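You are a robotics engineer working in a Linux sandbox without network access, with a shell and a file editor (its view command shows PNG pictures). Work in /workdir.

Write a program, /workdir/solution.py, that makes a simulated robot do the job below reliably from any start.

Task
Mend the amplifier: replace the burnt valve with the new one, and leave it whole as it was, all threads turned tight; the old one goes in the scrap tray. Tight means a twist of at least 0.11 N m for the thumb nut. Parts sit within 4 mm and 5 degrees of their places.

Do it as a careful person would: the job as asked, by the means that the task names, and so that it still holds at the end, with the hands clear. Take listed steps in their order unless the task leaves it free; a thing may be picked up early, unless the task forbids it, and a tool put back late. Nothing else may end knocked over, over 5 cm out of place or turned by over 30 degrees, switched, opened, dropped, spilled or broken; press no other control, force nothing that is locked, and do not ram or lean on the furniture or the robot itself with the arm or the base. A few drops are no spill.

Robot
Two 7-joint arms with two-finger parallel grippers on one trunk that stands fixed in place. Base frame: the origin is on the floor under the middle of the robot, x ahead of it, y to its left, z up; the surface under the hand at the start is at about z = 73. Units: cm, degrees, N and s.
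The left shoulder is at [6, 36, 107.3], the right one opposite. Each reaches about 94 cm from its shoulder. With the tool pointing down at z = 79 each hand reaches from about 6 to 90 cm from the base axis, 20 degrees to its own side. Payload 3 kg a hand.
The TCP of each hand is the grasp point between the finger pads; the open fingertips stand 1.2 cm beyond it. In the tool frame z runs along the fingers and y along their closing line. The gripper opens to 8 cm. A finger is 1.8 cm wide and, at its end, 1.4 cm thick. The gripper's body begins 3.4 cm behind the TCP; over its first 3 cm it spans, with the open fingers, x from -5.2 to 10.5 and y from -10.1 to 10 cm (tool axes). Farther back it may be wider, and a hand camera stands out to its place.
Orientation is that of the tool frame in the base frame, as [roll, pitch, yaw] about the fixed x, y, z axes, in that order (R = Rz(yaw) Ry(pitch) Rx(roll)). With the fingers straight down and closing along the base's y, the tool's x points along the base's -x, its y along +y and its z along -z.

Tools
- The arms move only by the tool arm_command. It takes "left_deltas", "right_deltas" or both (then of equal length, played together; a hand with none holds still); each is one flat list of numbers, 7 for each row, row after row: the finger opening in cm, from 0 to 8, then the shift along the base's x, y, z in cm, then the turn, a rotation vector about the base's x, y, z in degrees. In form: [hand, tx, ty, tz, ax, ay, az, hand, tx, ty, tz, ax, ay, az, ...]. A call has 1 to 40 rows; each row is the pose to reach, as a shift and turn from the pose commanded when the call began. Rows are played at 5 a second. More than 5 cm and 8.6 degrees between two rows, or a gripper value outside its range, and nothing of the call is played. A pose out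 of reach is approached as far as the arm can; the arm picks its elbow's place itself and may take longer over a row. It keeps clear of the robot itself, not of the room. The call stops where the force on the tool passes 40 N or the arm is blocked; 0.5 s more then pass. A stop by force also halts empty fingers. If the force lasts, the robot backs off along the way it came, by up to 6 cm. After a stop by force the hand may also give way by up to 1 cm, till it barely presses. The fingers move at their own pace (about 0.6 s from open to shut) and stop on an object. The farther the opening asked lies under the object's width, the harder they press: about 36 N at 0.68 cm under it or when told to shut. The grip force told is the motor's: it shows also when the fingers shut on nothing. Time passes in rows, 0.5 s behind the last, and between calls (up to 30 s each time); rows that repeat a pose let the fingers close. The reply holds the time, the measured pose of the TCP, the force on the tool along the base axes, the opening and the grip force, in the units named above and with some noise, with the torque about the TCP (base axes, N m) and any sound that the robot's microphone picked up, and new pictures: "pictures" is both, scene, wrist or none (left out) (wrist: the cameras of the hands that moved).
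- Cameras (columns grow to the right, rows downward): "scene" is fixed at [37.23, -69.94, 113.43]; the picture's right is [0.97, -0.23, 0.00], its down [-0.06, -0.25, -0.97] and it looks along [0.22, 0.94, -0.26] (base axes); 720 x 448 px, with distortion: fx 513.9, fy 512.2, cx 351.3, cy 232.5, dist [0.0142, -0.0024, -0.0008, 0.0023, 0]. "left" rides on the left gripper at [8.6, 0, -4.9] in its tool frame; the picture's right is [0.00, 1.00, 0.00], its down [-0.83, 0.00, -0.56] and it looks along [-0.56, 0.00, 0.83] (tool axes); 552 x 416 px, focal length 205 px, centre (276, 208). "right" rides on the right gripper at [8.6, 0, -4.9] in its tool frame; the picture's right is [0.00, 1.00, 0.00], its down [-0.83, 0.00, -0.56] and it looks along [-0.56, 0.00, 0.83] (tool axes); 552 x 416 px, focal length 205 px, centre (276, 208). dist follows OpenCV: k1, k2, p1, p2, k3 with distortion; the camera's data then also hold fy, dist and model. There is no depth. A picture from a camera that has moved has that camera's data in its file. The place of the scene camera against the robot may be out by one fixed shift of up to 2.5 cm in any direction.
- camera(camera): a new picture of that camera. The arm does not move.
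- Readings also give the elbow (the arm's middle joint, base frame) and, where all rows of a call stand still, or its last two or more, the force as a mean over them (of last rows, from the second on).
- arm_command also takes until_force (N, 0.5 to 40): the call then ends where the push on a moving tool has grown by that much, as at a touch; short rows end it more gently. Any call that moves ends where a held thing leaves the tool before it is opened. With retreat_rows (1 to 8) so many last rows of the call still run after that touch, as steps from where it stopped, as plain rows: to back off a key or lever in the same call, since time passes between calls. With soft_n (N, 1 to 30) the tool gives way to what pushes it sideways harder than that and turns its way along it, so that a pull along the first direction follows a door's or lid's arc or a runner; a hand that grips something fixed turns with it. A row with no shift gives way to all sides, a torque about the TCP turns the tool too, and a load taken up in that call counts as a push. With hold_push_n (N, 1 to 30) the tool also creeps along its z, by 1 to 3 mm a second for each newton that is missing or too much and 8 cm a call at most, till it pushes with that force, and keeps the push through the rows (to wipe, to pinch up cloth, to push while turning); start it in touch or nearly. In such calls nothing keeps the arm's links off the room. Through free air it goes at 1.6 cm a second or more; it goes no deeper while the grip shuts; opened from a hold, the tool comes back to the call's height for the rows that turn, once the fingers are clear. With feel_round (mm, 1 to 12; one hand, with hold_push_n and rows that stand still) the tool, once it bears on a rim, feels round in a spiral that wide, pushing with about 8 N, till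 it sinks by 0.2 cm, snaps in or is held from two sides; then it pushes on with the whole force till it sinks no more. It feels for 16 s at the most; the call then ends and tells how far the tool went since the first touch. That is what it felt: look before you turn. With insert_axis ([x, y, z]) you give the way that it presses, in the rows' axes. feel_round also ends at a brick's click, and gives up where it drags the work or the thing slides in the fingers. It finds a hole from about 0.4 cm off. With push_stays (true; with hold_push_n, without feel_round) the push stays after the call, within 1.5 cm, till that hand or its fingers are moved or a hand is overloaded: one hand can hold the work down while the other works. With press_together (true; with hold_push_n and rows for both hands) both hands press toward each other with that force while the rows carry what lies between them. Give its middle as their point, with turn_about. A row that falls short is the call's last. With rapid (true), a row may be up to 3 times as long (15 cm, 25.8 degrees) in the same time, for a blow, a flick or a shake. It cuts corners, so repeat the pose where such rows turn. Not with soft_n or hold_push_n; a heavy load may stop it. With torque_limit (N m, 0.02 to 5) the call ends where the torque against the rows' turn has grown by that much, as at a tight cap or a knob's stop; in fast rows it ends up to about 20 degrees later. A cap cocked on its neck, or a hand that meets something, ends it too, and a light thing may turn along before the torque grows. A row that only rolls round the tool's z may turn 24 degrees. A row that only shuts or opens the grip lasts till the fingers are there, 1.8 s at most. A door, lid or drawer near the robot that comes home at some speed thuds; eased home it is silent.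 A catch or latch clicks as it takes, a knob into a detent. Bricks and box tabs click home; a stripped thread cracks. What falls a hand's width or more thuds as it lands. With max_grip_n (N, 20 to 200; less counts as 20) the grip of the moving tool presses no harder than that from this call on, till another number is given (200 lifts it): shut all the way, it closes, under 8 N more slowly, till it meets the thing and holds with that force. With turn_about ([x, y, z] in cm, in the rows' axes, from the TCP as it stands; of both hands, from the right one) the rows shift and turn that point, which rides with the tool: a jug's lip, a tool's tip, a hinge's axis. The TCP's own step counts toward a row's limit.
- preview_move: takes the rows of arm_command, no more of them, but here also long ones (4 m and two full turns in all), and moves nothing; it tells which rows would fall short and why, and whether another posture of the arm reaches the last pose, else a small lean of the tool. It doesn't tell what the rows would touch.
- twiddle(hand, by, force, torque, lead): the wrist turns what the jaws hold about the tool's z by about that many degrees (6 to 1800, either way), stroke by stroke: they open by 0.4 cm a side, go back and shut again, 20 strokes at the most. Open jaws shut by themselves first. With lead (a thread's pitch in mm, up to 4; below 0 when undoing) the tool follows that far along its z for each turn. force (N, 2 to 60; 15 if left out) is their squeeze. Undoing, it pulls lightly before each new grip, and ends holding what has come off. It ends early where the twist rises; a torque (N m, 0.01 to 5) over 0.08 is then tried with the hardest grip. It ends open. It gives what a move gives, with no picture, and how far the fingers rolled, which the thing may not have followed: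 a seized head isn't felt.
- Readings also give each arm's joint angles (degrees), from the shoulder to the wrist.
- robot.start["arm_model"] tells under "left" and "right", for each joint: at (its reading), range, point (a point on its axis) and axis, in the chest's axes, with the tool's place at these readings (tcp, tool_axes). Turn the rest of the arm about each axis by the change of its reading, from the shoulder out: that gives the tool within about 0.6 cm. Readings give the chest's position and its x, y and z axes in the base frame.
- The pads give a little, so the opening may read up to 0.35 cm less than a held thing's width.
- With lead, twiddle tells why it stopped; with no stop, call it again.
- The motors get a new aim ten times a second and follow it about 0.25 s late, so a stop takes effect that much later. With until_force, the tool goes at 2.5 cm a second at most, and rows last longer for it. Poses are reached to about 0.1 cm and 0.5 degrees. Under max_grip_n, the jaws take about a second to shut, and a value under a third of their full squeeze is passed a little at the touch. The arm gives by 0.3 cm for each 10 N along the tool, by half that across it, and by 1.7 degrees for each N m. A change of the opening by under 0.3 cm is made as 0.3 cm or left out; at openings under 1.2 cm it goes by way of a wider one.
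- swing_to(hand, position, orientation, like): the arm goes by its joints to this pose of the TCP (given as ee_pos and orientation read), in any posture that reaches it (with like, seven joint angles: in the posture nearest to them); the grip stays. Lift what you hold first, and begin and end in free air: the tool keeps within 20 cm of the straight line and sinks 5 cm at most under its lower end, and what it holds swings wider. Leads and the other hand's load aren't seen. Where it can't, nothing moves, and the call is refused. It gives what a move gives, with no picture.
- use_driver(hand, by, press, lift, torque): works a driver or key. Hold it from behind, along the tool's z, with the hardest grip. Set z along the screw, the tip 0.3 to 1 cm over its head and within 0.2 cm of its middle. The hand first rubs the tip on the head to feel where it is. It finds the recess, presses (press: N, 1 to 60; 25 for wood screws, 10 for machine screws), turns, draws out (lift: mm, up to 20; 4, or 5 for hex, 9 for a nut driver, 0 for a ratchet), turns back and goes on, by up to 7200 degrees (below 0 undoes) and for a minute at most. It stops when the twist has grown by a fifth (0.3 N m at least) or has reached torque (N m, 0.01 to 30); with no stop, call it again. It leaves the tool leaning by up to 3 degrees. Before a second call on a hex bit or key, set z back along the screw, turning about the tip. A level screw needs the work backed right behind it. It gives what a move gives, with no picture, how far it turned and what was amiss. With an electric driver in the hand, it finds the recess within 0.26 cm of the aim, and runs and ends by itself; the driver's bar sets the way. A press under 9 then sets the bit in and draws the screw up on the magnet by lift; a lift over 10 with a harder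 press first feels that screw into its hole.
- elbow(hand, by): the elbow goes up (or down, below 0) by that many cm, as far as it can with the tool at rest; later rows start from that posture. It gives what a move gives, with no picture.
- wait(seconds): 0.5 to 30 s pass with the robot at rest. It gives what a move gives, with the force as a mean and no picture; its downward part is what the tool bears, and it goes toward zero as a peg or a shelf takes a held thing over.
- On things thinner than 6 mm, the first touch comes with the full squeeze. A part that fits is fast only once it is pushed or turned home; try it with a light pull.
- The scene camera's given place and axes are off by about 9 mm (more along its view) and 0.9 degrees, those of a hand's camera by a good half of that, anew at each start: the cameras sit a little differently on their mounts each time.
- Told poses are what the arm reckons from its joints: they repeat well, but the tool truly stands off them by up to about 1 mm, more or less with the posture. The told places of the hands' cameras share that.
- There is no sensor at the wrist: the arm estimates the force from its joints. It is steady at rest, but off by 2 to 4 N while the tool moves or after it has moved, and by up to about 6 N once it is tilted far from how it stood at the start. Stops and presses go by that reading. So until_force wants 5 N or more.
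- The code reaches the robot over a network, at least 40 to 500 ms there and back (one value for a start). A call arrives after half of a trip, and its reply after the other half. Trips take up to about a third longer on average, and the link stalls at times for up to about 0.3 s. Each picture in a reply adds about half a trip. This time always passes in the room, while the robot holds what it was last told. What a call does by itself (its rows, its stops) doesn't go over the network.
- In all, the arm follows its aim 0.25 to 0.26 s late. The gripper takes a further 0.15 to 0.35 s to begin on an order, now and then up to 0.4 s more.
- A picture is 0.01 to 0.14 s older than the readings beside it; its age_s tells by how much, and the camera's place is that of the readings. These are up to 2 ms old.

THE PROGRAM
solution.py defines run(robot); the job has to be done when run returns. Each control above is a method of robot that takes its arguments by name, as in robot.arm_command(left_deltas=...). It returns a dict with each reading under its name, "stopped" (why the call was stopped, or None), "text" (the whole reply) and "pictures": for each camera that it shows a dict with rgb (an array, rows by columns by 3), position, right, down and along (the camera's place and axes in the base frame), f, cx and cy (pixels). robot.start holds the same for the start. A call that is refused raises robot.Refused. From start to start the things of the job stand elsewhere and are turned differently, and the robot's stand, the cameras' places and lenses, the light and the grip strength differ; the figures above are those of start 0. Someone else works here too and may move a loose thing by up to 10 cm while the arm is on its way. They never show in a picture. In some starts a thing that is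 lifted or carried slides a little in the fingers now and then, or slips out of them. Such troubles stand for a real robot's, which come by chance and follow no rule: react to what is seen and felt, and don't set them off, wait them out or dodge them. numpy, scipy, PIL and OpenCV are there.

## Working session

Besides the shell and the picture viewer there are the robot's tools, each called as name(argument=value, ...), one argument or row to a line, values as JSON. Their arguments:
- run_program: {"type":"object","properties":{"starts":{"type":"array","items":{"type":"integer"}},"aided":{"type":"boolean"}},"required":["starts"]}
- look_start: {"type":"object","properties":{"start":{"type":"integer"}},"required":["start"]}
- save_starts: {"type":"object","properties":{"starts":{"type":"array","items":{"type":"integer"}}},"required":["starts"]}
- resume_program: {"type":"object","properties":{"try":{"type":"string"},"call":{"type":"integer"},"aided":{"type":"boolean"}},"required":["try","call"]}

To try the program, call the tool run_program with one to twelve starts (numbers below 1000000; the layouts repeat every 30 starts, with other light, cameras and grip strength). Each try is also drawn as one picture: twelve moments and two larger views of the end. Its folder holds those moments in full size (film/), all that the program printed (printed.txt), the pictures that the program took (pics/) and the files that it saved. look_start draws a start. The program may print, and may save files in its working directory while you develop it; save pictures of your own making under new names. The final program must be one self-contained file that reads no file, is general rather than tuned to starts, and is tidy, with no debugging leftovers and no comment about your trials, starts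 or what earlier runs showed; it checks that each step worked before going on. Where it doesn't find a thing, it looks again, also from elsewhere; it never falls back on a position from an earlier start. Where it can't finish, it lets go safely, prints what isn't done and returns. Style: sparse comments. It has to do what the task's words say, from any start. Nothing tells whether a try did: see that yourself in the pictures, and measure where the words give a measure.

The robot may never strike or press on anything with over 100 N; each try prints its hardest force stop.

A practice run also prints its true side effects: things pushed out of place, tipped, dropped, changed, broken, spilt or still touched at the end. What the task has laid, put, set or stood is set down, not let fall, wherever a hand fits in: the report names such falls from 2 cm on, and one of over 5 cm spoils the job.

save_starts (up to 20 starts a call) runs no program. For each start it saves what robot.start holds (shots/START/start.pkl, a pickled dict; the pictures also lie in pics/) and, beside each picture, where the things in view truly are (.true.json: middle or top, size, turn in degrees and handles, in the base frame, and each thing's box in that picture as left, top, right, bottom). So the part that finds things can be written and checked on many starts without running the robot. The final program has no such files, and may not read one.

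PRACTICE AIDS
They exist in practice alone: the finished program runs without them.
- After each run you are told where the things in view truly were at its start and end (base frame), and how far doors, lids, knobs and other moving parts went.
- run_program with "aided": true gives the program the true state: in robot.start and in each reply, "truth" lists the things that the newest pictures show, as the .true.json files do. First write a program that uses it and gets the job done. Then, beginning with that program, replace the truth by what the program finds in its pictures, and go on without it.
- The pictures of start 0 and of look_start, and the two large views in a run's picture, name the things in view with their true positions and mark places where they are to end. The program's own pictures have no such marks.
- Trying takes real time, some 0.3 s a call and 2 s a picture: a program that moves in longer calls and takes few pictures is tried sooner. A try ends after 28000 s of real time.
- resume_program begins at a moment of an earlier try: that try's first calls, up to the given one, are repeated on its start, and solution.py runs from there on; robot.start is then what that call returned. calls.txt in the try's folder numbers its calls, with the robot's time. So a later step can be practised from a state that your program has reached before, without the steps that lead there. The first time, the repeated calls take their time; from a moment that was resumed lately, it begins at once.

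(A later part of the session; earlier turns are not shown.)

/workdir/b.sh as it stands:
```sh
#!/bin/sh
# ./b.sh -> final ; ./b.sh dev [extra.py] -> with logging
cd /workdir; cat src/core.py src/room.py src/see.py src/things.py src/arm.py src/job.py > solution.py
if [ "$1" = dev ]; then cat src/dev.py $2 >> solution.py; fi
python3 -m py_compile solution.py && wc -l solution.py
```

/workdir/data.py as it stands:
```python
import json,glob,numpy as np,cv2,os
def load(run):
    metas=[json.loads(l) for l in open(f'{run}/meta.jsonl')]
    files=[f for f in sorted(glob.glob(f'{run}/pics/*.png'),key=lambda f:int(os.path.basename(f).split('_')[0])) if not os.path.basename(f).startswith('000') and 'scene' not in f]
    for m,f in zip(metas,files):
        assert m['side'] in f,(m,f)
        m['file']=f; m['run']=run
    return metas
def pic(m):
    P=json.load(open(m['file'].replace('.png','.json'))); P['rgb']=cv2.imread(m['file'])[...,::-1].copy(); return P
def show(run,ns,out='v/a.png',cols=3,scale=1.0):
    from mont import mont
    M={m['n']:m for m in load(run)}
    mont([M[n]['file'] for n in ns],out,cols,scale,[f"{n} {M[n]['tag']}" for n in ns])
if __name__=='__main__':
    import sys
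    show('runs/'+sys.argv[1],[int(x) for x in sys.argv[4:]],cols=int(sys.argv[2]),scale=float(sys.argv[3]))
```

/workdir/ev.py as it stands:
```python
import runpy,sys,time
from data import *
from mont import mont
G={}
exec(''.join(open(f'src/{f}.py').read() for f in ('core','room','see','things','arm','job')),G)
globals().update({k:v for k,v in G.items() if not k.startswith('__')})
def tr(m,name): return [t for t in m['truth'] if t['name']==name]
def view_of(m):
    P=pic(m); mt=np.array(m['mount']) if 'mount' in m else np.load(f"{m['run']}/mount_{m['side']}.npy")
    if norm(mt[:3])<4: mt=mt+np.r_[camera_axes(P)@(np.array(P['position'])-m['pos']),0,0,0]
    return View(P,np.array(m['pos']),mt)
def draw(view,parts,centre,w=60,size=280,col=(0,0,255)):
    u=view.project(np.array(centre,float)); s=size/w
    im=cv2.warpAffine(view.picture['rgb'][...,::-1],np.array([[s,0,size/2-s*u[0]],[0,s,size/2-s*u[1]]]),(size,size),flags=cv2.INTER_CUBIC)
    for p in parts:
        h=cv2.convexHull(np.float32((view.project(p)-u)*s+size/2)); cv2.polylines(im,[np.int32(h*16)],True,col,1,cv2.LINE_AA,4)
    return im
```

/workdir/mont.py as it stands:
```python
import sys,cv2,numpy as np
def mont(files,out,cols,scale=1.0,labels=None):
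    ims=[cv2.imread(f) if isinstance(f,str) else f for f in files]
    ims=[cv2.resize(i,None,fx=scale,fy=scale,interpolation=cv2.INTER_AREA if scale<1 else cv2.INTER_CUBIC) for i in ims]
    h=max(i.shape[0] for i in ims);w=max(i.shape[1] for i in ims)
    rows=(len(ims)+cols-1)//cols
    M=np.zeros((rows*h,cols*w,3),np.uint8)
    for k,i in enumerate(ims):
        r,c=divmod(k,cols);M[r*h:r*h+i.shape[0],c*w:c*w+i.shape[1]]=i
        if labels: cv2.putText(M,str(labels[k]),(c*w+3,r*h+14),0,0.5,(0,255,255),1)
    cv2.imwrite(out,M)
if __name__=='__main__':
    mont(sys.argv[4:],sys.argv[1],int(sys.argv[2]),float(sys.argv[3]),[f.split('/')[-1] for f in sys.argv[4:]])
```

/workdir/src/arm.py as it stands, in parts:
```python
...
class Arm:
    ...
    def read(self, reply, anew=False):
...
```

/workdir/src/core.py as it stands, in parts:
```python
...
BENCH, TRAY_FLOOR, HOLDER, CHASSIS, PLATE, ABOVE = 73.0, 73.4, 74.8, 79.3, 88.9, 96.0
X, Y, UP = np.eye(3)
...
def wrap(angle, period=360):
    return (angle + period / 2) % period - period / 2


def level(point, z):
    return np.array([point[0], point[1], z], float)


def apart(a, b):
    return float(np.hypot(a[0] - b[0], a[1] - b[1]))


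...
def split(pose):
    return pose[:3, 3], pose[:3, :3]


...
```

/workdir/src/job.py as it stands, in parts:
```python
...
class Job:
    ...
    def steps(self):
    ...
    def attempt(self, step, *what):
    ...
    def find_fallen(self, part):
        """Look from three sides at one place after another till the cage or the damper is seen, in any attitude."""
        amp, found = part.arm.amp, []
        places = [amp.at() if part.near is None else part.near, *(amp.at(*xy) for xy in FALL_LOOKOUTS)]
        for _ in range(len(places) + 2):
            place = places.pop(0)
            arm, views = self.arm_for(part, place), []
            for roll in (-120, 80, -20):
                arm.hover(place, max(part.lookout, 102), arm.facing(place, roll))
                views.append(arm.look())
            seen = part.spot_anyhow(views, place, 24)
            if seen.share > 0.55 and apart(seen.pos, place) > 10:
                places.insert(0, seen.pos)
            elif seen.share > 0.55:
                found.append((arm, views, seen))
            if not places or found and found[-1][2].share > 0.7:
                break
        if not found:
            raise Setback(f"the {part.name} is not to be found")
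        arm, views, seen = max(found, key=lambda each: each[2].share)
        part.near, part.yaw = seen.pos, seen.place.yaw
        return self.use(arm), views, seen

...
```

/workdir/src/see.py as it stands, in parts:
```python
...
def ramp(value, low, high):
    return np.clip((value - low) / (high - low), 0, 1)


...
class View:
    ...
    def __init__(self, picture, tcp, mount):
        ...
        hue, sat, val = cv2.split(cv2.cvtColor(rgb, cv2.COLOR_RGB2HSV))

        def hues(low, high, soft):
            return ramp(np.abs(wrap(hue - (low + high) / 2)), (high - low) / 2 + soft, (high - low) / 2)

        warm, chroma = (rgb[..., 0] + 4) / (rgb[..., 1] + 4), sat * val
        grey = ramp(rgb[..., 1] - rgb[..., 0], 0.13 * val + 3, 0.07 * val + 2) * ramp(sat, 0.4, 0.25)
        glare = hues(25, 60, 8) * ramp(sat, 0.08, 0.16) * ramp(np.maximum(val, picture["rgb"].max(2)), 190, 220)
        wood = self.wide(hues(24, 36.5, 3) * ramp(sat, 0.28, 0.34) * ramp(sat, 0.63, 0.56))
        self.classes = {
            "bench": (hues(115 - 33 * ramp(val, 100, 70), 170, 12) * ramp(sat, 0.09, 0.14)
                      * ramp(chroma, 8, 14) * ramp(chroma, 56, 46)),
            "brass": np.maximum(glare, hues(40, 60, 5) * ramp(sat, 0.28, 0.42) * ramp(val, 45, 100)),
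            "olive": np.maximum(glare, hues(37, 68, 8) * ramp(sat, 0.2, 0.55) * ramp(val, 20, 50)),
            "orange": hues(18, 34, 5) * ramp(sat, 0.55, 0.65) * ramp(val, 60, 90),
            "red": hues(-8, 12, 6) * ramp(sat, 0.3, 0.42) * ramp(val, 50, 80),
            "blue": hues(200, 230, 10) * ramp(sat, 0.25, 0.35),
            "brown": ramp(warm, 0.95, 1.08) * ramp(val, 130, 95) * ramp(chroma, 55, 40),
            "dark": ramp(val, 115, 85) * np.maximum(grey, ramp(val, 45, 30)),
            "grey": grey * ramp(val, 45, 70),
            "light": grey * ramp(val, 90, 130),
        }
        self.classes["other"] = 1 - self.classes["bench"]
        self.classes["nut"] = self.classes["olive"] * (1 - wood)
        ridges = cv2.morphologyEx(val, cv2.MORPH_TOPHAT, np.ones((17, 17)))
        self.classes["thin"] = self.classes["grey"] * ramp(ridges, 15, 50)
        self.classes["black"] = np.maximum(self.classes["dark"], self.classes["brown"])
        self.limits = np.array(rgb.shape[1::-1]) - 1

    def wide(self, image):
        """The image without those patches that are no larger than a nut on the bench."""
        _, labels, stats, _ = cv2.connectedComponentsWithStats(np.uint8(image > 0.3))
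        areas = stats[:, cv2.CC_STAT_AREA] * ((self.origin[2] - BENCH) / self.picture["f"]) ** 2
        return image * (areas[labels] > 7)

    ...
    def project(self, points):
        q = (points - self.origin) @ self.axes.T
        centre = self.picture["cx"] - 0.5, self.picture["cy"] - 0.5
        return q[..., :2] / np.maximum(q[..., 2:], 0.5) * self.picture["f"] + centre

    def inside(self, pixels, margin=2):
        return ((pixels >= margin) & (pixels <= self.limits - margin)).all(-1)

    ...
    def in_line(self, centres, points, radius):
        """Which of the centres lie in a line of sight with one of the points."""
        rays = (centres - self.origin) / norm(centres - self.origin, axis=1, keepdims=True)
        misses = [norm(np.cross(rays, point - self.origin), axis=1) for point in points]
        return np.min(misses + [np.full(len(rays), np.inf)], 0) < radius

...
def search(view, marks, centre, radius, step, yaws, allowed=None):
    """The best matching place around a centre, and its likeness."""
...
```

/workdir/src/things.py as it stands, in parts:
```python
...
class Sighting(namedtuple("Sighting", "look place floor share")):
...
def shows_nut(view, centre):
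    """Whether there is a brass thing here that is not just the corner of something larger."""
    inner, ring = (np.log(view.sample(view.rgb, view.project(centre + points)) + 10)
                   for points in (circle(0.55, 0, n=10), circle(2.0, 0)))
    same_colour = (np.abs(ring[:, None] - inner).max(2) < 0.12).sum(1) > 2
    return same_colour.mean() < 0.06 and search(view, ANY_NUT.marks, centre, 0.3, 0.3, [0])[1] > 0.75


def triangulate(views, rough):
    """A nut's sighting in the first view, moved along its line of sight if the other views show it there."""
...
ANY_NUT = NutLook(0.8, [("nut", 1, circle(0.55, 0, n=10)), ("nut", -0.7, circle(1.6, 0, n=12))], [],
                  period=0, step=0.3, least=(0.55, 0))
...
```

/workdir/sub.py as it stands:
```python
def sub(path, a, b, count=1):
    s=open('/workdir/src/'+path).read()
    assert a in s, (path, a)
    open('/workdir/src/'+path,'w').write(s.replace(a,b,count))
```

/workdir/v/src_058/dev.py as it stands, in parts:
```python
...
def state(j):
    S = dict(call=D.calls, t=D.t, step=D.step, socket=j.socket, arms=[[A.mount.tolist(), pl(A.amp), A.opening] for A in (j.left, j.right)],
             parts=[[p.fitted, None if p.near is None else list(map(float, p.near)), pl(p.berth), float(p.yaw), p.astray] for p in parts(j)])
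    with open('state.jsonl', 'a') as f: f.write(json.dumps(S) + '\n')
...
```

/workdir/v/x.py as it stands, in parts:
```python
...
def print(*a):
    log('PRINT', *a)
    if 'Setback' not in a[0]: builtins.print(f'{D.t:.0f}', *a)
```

```bash
cd /workdir && cat > t64.py <<'E'
from ev import *
import pickle
N=[];Hh=[]
def variants(v):
    hue,sat,val=cv2.split(cv2.cvtColor(v.rgb,cv2.COLOR_RGB2HSV))
    hues=lambda low,high,soft: ramp(np.abs(wrap(hue-(low+high)/2)),(high-low)/2+soft,(high-low)/2)
    o=v.classes['olive']
    return [o,o*(1-v.wide(hues(24,37.5,2.5)*ramp(sat,.28,.34))),
      o*(1-v.wide(hues(24,37,3)*ramp(sat,.28,.34)*np.maximum(ramp(sat,.63,.56),ramp(val,150,120))))]
for run in sorted(glob.glob('runs/05[01689]_*')):
    M=[m for m in load(run) if m['side']=='right' and m['tag'].startswith(('close_in','inspect','free'))]
    for m in M[::max(1,len(M)//25)]:
        nuts=[t for t in tr(m,'thumb nut') if t['centre'][2]<80]; H=tr(m,'valve holder'); T=tr(m,'scrap tray')
        try: v=view_of(m)
        except Exception: continue
        V=variants(v)
        def get(c,r):
            px=v.project(c)
            if v.inside(px,15) and px[1]<300:
                out=[]
                for x in V: v.classes['nut']=x; out.append(search(v,ANY_NUT.marks,c,r,.3,[0])[1])
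                return out
        for t in nuts:
            c=np.array(t['centre']); g=get(c+.2*UP,.3)
            kind='on' if c[2]>75 else 'tray' if T and apart(c,T[0]['centre'])<5.5 and c[2]>73.75 else 'near' if H and apart(c,H[0]['centre'])<6 or T and apart(c,T[0]['centre'])<8 else 'free'
            if g: N.append((kind,run[5:],m['n'],*g))
        for h in H:
            if any(apart(t['centre'],h['centre'])<7 for t in nuts): continue
            g=get(level(h['centre'],74.8),1); g2=get(level(h['centre'],73.8),5)
            if g and g2: Hh.append((*g,*g2))
np.set_printoptions(suppress=True,linewidth=150)
for k in ('free','near','tray','on'):
    A=np.array([r[3:] for r in N if r[0]==k])
    if len(A): print(k,len(A),'>.55',(A>.55).mean(0).round(3),'>.75',(A>.75).mean(0).round(3),'>.85',(A>.85).mean(0).round(3))
A=np.array(Hh); print('hole',len(A),'>.55',(A>.55).mean(0).round(3),'>.75',(A>.75).mean(0).round(3),'>.85',(A>.85).mean(0).round(3))
E
time python3 t64.py
```

```text
free 850 >.55 [0.961 0.961 0.961] >.75 [0.946 0.946 0.946] >.85 [0.94 0.94 0.94]
near 290 >.55 [0.966 0.966 0.966] >.75 [0.914 0.931 0.934] >.85 [0.834 0.893 0.897]
tray 31 >.55 [0.935 0.871 0.935] >.75 [0.806 0.871 0.839] >.85 [0.645 0.806 0.677]
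on 61 >.55 [0.967 0.934 0.951] >.75 [0.492 0.885 0.918] >.85 [0.295 0.869 0.885]
hole 560 >.55 [0.664 0.175 0.182 0.98  0.502 0.516] >.75 [0.068 0.096 0.093 0.639 0.407 0.405] >.85 [0.005 0.066 0.064 0.032 0.268 0.259]
real	2m46.293s
user	1m58.242s
sys	0m2.722s
```

```bash
cd /workdir && python3 - <<'E'
s=open('t64.py').read()
a=s.index('    return [o,'); b=s.index('for run in')
s=s[:a]+'''    w=v.wide(hues(24,37,3)*ramp(sat,.28,.34)*np.maximum(ramp(sat,.63,.56),ramp(val,150,120))); w2=v.wide(hues(24,37.5,2.5)*ramp(sat,.28,.34))
    return [o,o*(1-.8*w),o*(1-.8*w2),o*(1-.7*w2)]
'''+s[b:]
open('t64.py','w').write(s)
E
time python3 t64.py; grep -c . runs/059_start163/log.txt; grep PRINT runs/059_start163/log.txt | tail -26 | cut -c1-110
```

```text
free 850 >.55 [0.961 0.961 0.961 0.961] >.75 [0.946 0.946 0.946 0.946] >.85 [0.94 0.94 0.94 0.94]
near 290 >.55 [0.966 0.966 0.966 0.966] >.75 [0.914 0.928 0.924 0.921] >.85 [0.834 0.869 0.876 0.872]
tray 31 >.55 [0.935 0.935 0.871 0.871] >.75 [0.806 0.839 0.871 0.871] >.85 [0.645 0.677 0.806 0.774]
on 61 >.55 [0.967 0.951 0.951 0.951] >.75 [0.492 0.902 0.869 0.869] >.85 [0.295 0.836 0.852 0.803]
hole 560 >.55 [0.664 0.166 0.166 0.159 0.98  0.521 0.511 0.509] >.75 [0.068 0.08  0.088 0.068 0.639 0.37  0.364 0.355] >.85 [0.005 0.041 0.043 0.012 0.032 0.202 0.207 0.132]
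292
   233 c90 PRINT Setback: the thumb nut slipped out of the fingers
   790 c357 PRINT Setback: the valve cage slipped out of the fingers
  1174 c531 PRINT Setback: the thumb nut slipped out of the fingers
  1330 c624 PRINT Setback: what looked like a thumb nut is not one, or has moved
  1460 c708 PRINT Setback: what looked like a thumb nut is not one, or has moved
  1602 c793 PRINT Setback: what looked like a thumb nut is not one, or has moved
  1614 c799 PRINT Setback: it found no way there; nothing moved
  1730 c872 PRINT Setback: what looked like a thumb nut is not one, or has moved
  1863 c953 PRINT Setback: what looked like a thumb nut is not one, or has moved
  1995 c1038 PRINT Setback: what looked like a thumb nut is not one, or has moved
  2124 c1118 PRINT Setback: what looked like a thumb nut is not one, or has moved
  2263 c1203 PRINT Setback: what looked like a thumb nut is not one, or has moved
  2322 c1244 PRINT Setback: the left hand did not get where it was sent
  2422 c1305 PRINT Setback: the thumb nut is not to be found
  2539 c1379 PRINT Setback: what looked like a thumb nut is not one, or has moved
  2665 c1456 PRINT Setback: what looked like a thumb nut is not one, or has moved
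  2777 c1529 PRINT Setback: what looked like a thumb nut is not one, or has moved
  2891 c1606 PRINT Setback: what looked like a thumb nut is not one, or has moved
  3039 c1698 PRINT Setback: what looked like a thumb nut is not one, or has moved
  3159 c1769 PRINT Setback: the thumb nut is not to be found
  3265 c1841 PRINT Setback: what looked like a thumb nut is not one, or has moved
  3378 c1916 PRINT Setback: what looked like a thumb nut is not one, or has moved
  3378 c1916 PRINT FAILED turn a thumb nut tight
real	2m21.216s
user	1m58.561s
sys	0m2.566s
```

```bash
cd /workdir && python3 - <<'E'
from sub import sub
sub('see.py','''hues(24, 36.5, 3) * ramp(sat, 0.28, 0.34) * ramp(sat, 0.63, 0.56))''','''hues(24, 37.5, 2.5) * ramp(sat, 0.28, 0.34))''')
sub('see.py','''self.classes["olive"] * (1 - wood)''','''self.classes["olive"] * (1 - 0.7 * wood)''')
E
cat > t65.py <<'E'
from ev import *
R=[]
for run in sorted(glob.glob('runs/05[01689]_*')):
    M=load(run); k=0; cnt=0
    while k<len(M)-2 and cnt<5:
        if not(M[k+1]['tag'].startswith('inspect') and not M[k]['tag'].startswith('inspect') and M[k+2]['tag'].startswith('inspect')): k+=1; continue
        g=M[k:k+3]; k+=3
        H=tr(g[0],'valve holder')
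        if not H or apart(H[0]['centre'],g[1]['pos'])>12: continue
        try: V=[view_of(m) for m in g]
        except Exception: continue
        cnt+=1
        nuts=[np.array(t['centre']) for m in g for t in tr(m,'thumb nut')]; out=[]
        for cls in ('nut','olive'):
            for v in V: v.classes['nut']=v.classes[cls]
            ok=lambda c: ~V[0].in_line(c,nuts,2.2)
            p,a=search(V[0],ANY_NUT.marks,level(H[0]['centre'],73.8),6,.3,[0],ok)
            if a<.55: out+=[a,0]; continue
            rough=Sighting(ANY_NUT,p,BENCH,a); seen=triangulate(V,rough)
            out+=[a,sum(shows_nut(v,seen.pos) for v in V)>1]
        R.append(out)
        if out[1] or out[3]: print(run,g[0]['n'],np.round(out,2),(seen.pos-H[0]['centre']).round(1))
R=np.array(R); print(len(R),(R[:,[0,2]]>.85).mean(0),R[:,[1,3]].mean(0))
E
time python3 t65.py
```

```text
134 [0.05223881 0.02985075] [0. 0.]
real	0m39.100s
user	0m37.694s
sys	0m0.620s
```

```bash
cd /workdir && cat rs.py; python3 -c "
import json
for r in ('059_start163','059_start157','059_start167'):
    print(r,[(s['call'],round(s['t']),s['step']) for s in map(json.loads,open(f'runs/{r}/state.jsonl'))][:22])"; grep -n "DROPPED\|anyhow\|PRINT" runs/059_start157/log.txt | head -30 | cut -c1-140
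```

```text
# python3 rs.py RUN:CALL [RUN:CALL ...] [extra.py] -> builds dev solution resuming from the logged state(s); picked by sim time
import sys,json,os,re
out={}; extra=''
for a in sys.argv[1:]:
    if a.endswith('.py'): extra=open(a).read(); continue
    run,call=a.split(':')
    S=[s for s in map(json.loads,open(f'runs/{run}/state.jsonl')) if s['call']==int(call)][-1]
    t=S.get('t') or float([l for l in open(f'runs/{run}/log.txt') if f' c{call} STEP' in l][0].split()[0])
    out[t]=S
open('v/state.py','w').write('\nSTATES = '+repr(out)+'\n'+extra)
os.system('./b.sh dev v/state.py')
059_start163 [(0, 0, 0), (15, 18, 1), (30, 42, 2), (62, 144, 3), (94, 241, 3), (98, 249, 4), (131, 351, 5), (167, 458, 6), (192, 500, 7), (218, 538, 8), (249, 608, 9), (319, 734, 10), (342, 769, 11), (360, 796, 11), (388, 849, 12), (449, 1001, 13), (504, 1132, 14), (535, 1182, 14), (628, 1338, 14), (712, 1468, 14), (797, 1611, 14), (802, 1620, 14)]
059_start157 [(0, 0, 0), (15, 20, 1), (30, 45, 2), (62, 149, 3), (95, 253, 4), (130, 366, 5), (165, 474, 6), (189, 516, 6), (215, 593, 6), (240, 676, 6), (265, 757, 6), (292, 849, 6), (318, 930, 6), (343, 1010, 6), (370, 1101, 6), (395, 1184, 6), (420, 1266, 6), (447, 1353, 6), (472, 1434, 6), (497, 1513, 6), (526, 1603, 6), (550, 1678, 6)]
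059_start167 [(0, 0, 0), (15, 24, 1), (30, 52, 2), (61, 164, 3), (94, 275, 4), (125, 384, 4), (129, 391, 5), (159, 494, 5), (161, 496, 6), (183, 539, 7), (206, 578, 7), (251, 731, 7), (296, 884, 7), (341, 1034, 7), (389, 1199, 7), (434, 1349, 7), (479, 1500, 7), (528, 1662, 7), (573, 1812, 7), (618, 1962, 7), (666, 2122, 7), (711, 2268, 7)]
46:   510 c186   DROPPED valve cage [58.3, 18.6, 103.2] local [-0.3, 9.6, 103.2]
47:   510 c186 PRINT Setback: the valve cage slipped out of the fingers
48:   529 c195   #30 anyhow [74.8, 5.3, 84.7] 0.44
49:   550 c201   #33 anyhow [73.8, 12.5, 85.0] 0.42
50:   570 c207   #36 anyhow [55.1, 57.2, 85.3] 0.5
54:   587 c212 PRINT Setback: the right hand did not get where it was sent
55:   613 c222   #40 anyhow [74.8, 11.7, 84.6] 0.43
56:   634 c228   #43 anyhow [74.9, 7.7, 84.8] 0.41
57:   653 c234   #46 anyhow [59.2, 58.1, 82.6] 0.51
60:   669 c237 PRINT Setback: the right hand did not get where it was sent
61:   696 c247   #49 anyhow [73.5, 11.8, 85.5] 0.45
62:   716 c253   #52 anyhow [74.4, 13.2, 85.0] 0.42
64:   736 c259   #55 anyhow [55.1, 57.3, 85.3] 0.51
67:   752 c262 PRINT Setback: the right hand did not get where it was sent
69:   778 c272   #58 anyhow [73.9, 11.9, 85.1] 0.43
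71:   808 c280   #61 anyhow [73.8, 12.5, 85.1] 0.42
72:   827 c286   #64 anyhow [58.1, 58.7, 84.6] 0.46
75:   843 c289 PRINT Setback: the right hand did not get where it was sent
78:   871 c300   #67 anyhow [74.0, 11.8, 85.1] 0.44
79:   890 c306   #70 anyhow [74.7, 6.7, 85.0] 0.39
80:   910 c312   #73 anyhow [58.0, 57.7, 75.8] 0.5
83:   924 c315 PRINT Setback: the right hand did not get where it was sent
84:   951 c325   #76 anyhow [73.9, 12.1, 85.6] 0.42
85:   970 c331   #79 anyhow [74.7, 6.9, 85.5] 0.4
87:   989 c337   #82 anyhow [58.4, 57.2, 76.5] 0.51
90:  1004 c340 PRINT Setback: the right hand did not get where it was sent
92:  1030 c350   #85 anyhow [73.5, 11.7, 85.2] 0.44
94:  1060 c358   #88 anyhow [74.4, 13.2, 85.0] 0.42
95:  1080 c364   #91 anyhow [58.1, 57.9, 76.2] 0.48
98:  1095 c367 PRINT Setback: the right hand did not get where it was sent
```

```bash
cd /workdir && python3 - <<'E'
from sub import sub
sub('job.py','''        for _ in range(len(places) + 2):
            place = places.pop(0)''','''        for _ in range(2 * len(places)):
            place = places.pop(0)''')
sub('job.py','''            if seen.share > 0.55 and apart(seen.pos, place) > 10:''','''            if seen.share > 0.47 and apart(seen.pos, place) > 10:''')
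E
cat > e24.py <<'E'
def experiment(robot):
    job = Job(robot)
    for s in job.steps()[:1]:
        print(s[0], job.attempt(*s[1:]))
    job.attempt(job.finish) or job.attempt(job.let_go)
E
python3 rs.py 059_start163:535 059_start157:189 e24.py
```

```text
2012 solution.py
```

resume_program(
  try="059_start163",
  call=535,
  aided=true,
)

```text
start 163: the program ran to its end; ended at 1345 s after 64 calls; force stops 0; side effects: none; picture: runs/060_start163/film.png
truly, at the start (base frame, cm): valve cage middle [58.6, 9.0, 85.5], turned -90.0 degrees; valve middle [58.6, 10.2, 83.3], turned -90.0 degrees; valve middle [44.3, 12.4, 74.5], turned -150.0 degrees; thumb nut middle [55.8, 17.8, 89.5], turned -90.0 degrees; thumb nut middle [61.4, 17.8, 89.5], turned -90.0 degrees; thumb nut middle [55.8, 0.2, 89.5], turned -90.0 degrees; thumb nut middle [61.4, 0.2, 89.5], turned -90.0 degrees; burnt valve middle [58.6, 4.4, 83.3], turned -90.0 degrees; scrap top [68.3, -14.0, 73.4], turned -90.0 degrees; valve amp middle [61.2, 9.0, 81.4], turned -90.0 degrees; leaflet middle [88.7, 20.1, 86.3], turned -90.0 degrees; valve holder middle [55.3, -12.5, 73.9], turned -90.0 degrees
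truly, at the end (base frame, cm): valve cage middle [58.6, 8.9, 85.5], turned -90.0 degrees; valve middle [58.6, 10.2, 83.3], turned -90.0 degrees; valve middle [58.6, 4.4, 83.3], turned -171.0 degrees; thumb nut middle [55.7, 17.8, 89.5], turned -110.0 degrees; thumb nut middle [61.3, 17.8, 89.5], turned -104.0 degrees; thumb nut middle [55.8, 0.2, 89.5], turned -115.0 degrees; thumb nut middle [47.6, -13.4, 73.6], turned -92.0 degrees; burnt valve middle [68.6, -13.8, 74.9], turned 0.0 degrees; scrap top [68.3, -14.0, 73.4], turned -90.0 degrees; saddle box middle [52.1, 55.0, 73.8], turned -94.0 degrees; open-coil pickup middle [56.8, -34.5, 74.2], turned -87.0 degrees; jack box middle [59.7, 54.8, 73.9], turned -87.0 degrees; pick tin middle [52.3, 64.5, 73.8], turned -85.0 degrees; covered pickup middle [56.8, -27.3, 74.2], turned -94.0 degrees; guitar body middle [65.7, -63.0, 77.0], turned -90.0 degrees; pin box middle [59.9, 64.2, 73.8], turned -96.0 degrees
truly, parts that move: brown parts box right side turns from 90 (shut) to 0 (open) degrees: 0 at the start, 0 to 0 on the way, 0 at the end; brown parts box right front ear turns from 90 (shut) to 0 (open) degrees: -0 at the start, -0 to -0 on the way, -0 at the end; brown parts box right back ear turns from 90 (shut) to 0 (open) degrees: 0 at the start, 0 to 0 on the way, 0 at the end
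1323 turn a thumb nut tight True
```

resume_program(
  try="059_start157",
  call=189,
  aided=true,
)

```text
start 157: the program ran to its end; ended at 3133 s after 800 calls; force stops 0; side effects: none; picture: runs/061_start157/film.png
truly, at the start (base frame, cm): valve cage middle [58.6, 9.0, 85.5], turned -90.0 degrees; valve middle [58.6, 10.2, 83.3], turned -90.0 degrees; valve middle [43.3, -17.5, 74.6], turned -167.0 degrees; thumb nut middle [55.8, 17.8, 89.5], turned -90.0 degrees; thumb nut middle [61.4, 17.8, 89.5], turned -90.0 degrees; thumb nut middle [55.8, 0.2, 89.5], turned -90.0 degrees; thumb nut middle [61.4, 0.2, 89.5], turned -90.0 degrees; burnt valve middle [58.6, 4.4, 83.3], turned -90.0 degrees; scrap top [68.3, -14.0, 73.4], turned -90.0 degrees; valve holder middle [55.3, -12.5, 73.9], turned -90.0 degrees; covered pickup middle [56.8, -27.3, 74.2], turned -94.0 degrees; scrap tray middle [68.3, -14.0, 74.6], turned -90.0 degrees; valve amp middle [61.1, 9.0, 81.4], turned -90.0 degrees; open-coil pickup middle [56.8, -34.5, 74.2], turned -87.0 degrees; tailpiece middle [71.3, -28.0, 73.7], turned -93.0 degrees
truly, at the end (base frame, cm): valve damper middle [39.7, 8.5, 73.7], turned -83.0 degrees; valve middle [58.6, 10.2, 83.3], turned -90.0 degrees; valve middle [43.3, -17.5, 74.6], turned -167.0 degrees; thumb nut middle [42.0, -12.0, 73.6], turned -88.0 degrees; thumb nut middle [47.6, -11.9, 73.6], turned -96.0 degrees; burnt valve middle [58.6, 4.4, 83.3], turned -90.0 degrees; scrap top [68.3, -14.0, 73.4], turned -90.0 degrees; open-coil pickup middle [56.8, -34.5, 74.2], turned -87.0 degrees; covered pickup middle [56.8, -27.3, 74.2], turned -94.0 degrees; guitar body middle [65.7, -63.0, 77.0], turned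 -90.0 degrees; guitar bridge middle [70.8, -34.5, 73.6], turned -86.0 degrees
truly, parts that move: brown parts box right side turns from 90 (shut) to 0 (open) degrees: 0 at the start, 0 to 0 on the way, -0 at the end; brown parts box right back ear turns from 90 (shut) to 0 (open) degrees: 0 at the start, 0 to 0 on the way, 0 at the end; brown parts box right lid wing turns from 90 (shut) to 0 (open) degrees: 0 at the start, 0 to 0 on the way, 0 at the end
626 Setback: the valve cage lay where no hand could grasp it
749 Setback: the valve cage is not to be found
873 Setback: the valve cage is not to be found
1007 Setback: the valve cage lay where no hand could grasp it
1133 Setback: the valve cage is not to be found
1259 Setback: the valve cage lay where no hand could grasp it
1396 Setback: the valve cage is not to be found
1525 Setback: the valve cage is not to be found
1655 Setback: the valve cage is not to be found
1793 Setback: the valve cage is not to be found
1922 Setback: the valve cage is not to be found
2050 Setback: the valve cage is not to be found
2179 Setback: the valve cage is not to be found
2318 Setback: the valve cage is not to be found
2448 Setback: the valve cage is not to be found
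2578 Setback: the valve cage is not to be found
2706 Setback: the valve cage is not to be found
2844 Setback: the valve cage is not to be found
2973 Setback: the valve cage is not to be found
3108 Setback: the valve cage is not to be found
3108 take the cage off False
```

```bash
cd /workdir && cat runs/060_start163/log.txt | cut -c1-170; grep -n "anyhow\|fallen" runs/061_start157/log.txt | head -16 | cut -c1-220; ls runs | tail -4
```

```text
  1182 c535 STEP 14 thumb nut
  1188 c538   #1 check_amp [-0.04, -0.12] 0.6 alike 0.79
  1190 c539    POSTURE right True [54.0, -14.0, 97.0] [-44.6, 13.8, 70.4, 128.4, -17.2, 48.2, 37.2]
  1190 c540   #2 find right ANY_NUT [54.77, -13.4, 73.8] yaw 0.0 share 0.85 | err [0.67, 0.2] z 75.4 yaw -93.0 tilt 0
  1198 c544    POSTURE right True [55.0, -13.0, 96.0] [-48.3, 25.1, 75.7, 126.4, -31.8, 51.8, -12.6]
  1201 c547   #4 inspect 0 NUT [54.19, -13.6, 75.68] yaw 0.0 share 0.73 | err [0.09, -0.0] z 75.4 yaw -93.0 tilt 0
  1201 c548    preview every row is in reach ['every row is in reach', 'pictures', 'stopped', 'text', 'truth']
  1206 c549    POSTURE right True [55.0, -13.0, 96.0] [-40.1, 16.2, 66.2, 127.3, -19.7, 48.0, 38.8]
  1210 c552   #5 again NUT [54.22, -13.66, 75.68] yaw 0.0 share 0.89 | err [0.12, -0.06] z 75.4 yaw -93.0 tilt 0
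  1211 c554   #6 again NUT [54.21, -13.66, 75.68] yaw 0.0 share 0.87 | err [0.11, -0.06] z 75.4 yaw -93.0 tilt 0
  1216 c557   grip right thumb nut 1.89 32.0 [54.24, -13.69, 76.2] handy
  1223 c561    POSTURE right True [61.0, -14.0, 93.0] [-33.6, 34.2, 60.4, 114.5, -37.6, 53.7, -13.1]
  1225 c563   #7 hold  pose [0.0, 0.0, 0.54] 0.0 now ([0.02, -0.02, 0.48], 1.2) | true [-0.07, 0.08, 0.77] tilt 0
  1225 c563   #7 set_on_stud [0.08, 0.12] -0.1 alike 0.83
  1225 c563    stud fit [-0.03, -0.1] 0.88
  1230 c566    stop right [55.81, 0.15, 90.77] touch
  1236 c569    POSTURE right True [56.0, 0.0, 91.0] [-23.8, 52.1, 70.1, 108.1, -55.9, 63.5, -96.9]
  1292 c580    POSTURE right True [56.0, 0.0, 90.0] [-23.9, 52.6, 70.0, 108.5, -57.0, 63.2, -96.5]
  1302 c582    stop right [55.87, 0.12, 90.27] the torque grew by the amount asked; the commanded pose is now the mea
  1302 c582   firm True after 209 gap 1.85 grip 23.6
  1310 c584    POSTURE right True [56.0, 0.0, 90.0] [-23.8, 52.6, 70.0, 108.4, -56.7, 63.3, -96.3]
  1316 c586    stop right [55.84, 0.15, 90.31] the torque grew by the amount asked; the commanded pose is now the mea
  1316 c586   firm True after 67 gap 1.85 grip 25.5
  1322 c590    no touch [55.79, 0.25, 91.46]
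  1323 c591    POSTURE right True [56.0, 0.0, 96.0] [-22.6, 39.9, 67.6, 108.4, -42.2, 61.5, -36.4]
  1323 c591 PRINT turn a thumb nut tight True
  1323 c591 STEP 15
  1331 c593    swing right
  1335 c595   #8 check_amp [-0.09, -0.06] 0.3 alike 0.8
  1335 c595   NUTS [(-110.0, 89.5), (-104.0, 89.5), (-115.0, 89.5), (-92.0, 73.6)]
  1345 c599 END cpu 7
2:   529 c195   #3 anyhow [73.6, 11.8, 85.4] 0.44
3:   549 c201   #6 anyhow [74.4, 13.2, 85.0] 0.41
4:   567 c207   #9 anyhow [57.3, 57.6, 75.6] 0.59
5:   586 c213   #12 anyhow [64.9, 17.2, 89.4] 0.45
6:   607 c219   #15 anyhow [60.8, 3.9, 86.5] 0.36
7:   626 c225   #18 anyhow [78.3, -6.9, 91.9] 0.39
8:   626 c225   #18 fallen left ? [57.33, 57.65, 75.56] yaw -77.3 share 0.59 | err [0.83, 0.45] z 78.9 yaw 103.0 tilt 166 up [0.27, 0.05, -0.96] x [0.22, -0.98, 0.02]
10:   653 c234   #21 anyhow [54.9, 57.2, 85.3] 0.53
11:   672 c240   #24 anyhow [59.6, 12.6, 80.1] 0.4
12:   692 c246   #27 anyhow [58.7, 59.0, 82.6] 0.48
13:   710 c252   #30 anyhow [65.0, 8.0, 83.2] 0.43
14:   731 c258   #33 anyhow [65.8, 3.7, 87.7] 0.35
15:   749 c264   #36 anyhow [78.4, -7.6, 92.2] 0.41
17:   775 c273   #39 anyhow [54.8, 57.2, 85.2] 0.52
18:   796 c279   #42 anyhow [74.8, 6.1, 84.8] 0.4
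19:   816 c285   #45 anyhow [55.1, 57.3, 85.3] 0.51
059_start166
059_start167
060_start163
061_start157
```

```bash
cd /workdir && rm -rf v/src_062 && cp -r src v/src_062 && ./b.sh && awk 'length>120' solution.py | head; python3 -m pyflakes solution.py 2>&1 | head; python3 - <<'E'
import ast,re,collections
s=open('solution.py').read(); t=ast.parse(s)
words=collections.Counter(re.findall(r'[A-Za-z_]\w*',s))
defs=set()
for n in ast.walk(t):
    if isinstance(n,(ast.FunctionDef,ast.ClassDef)): defs.add(n.name)
    if isinstance(n,ast.Name) and isinstance(n.ctx,ast.Store): defs.add(n.id)
    if isinstance(n,ast.Attribute) and isinstance(n.ctx,ast.Store): defs.add(n.attr)
    if isinstance(n,ast.alias): defs.add(n.asname or n.name)
print('used once:',[d for d in defs if words[d]<2])
for f in ast.walk(t):
    if isinstance(f,ast.FunctionDef):
        loads={n.id for n in ast.walk(f) if isinstance(n,ast.Name) and isinstance(n.ctx,ast.Load)}
        st={n.id for n in ast.walk(f) if isinstance(n,ast.Name) and isinstance(n.ctx,ast.Store)}|{a.arg for a in f.args.args}
        u=[x for x in st-loads if x not in('_','self','cls')]
        if u: print(f.name,u)
E
grep -n "open(\|truth\|import \|#" solution.py
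```

```text
1868 solution.py
python3.13: No module named pyflakes
used once: []
2:from collections import namedtuple
3:from contextlib import suppress
4:from itertools import product
5:from operator import attrgetter, itemgetter
7:import cv2
8:import numpy as np
9:from numpy.linalg import inv, norm
10:from scipy.optimize import least_squares
11:from scipy.spatial.transform import Rotation
21:# Geometry
121:# Room for the hand
186:# Pictures
400:# The things of the job
839:# The arms
1080:# The job
1168:    # Finding things
1287:                if part in self.nuts and far and far.share >= part.sure:  # glare can hide a nut from above
1340:    # Picking up and laying down
1407:        for _ in range(2):  # the pinch may ride up on the glass, which ends a move but still draws the valve along
1560:    # Stripping and rebuilding
1614:            if touched and part is self.damper:  # its hollows may face up
1676:    # From hand to hand: the left holds from above, the right from the side
1741:    # The valves
```

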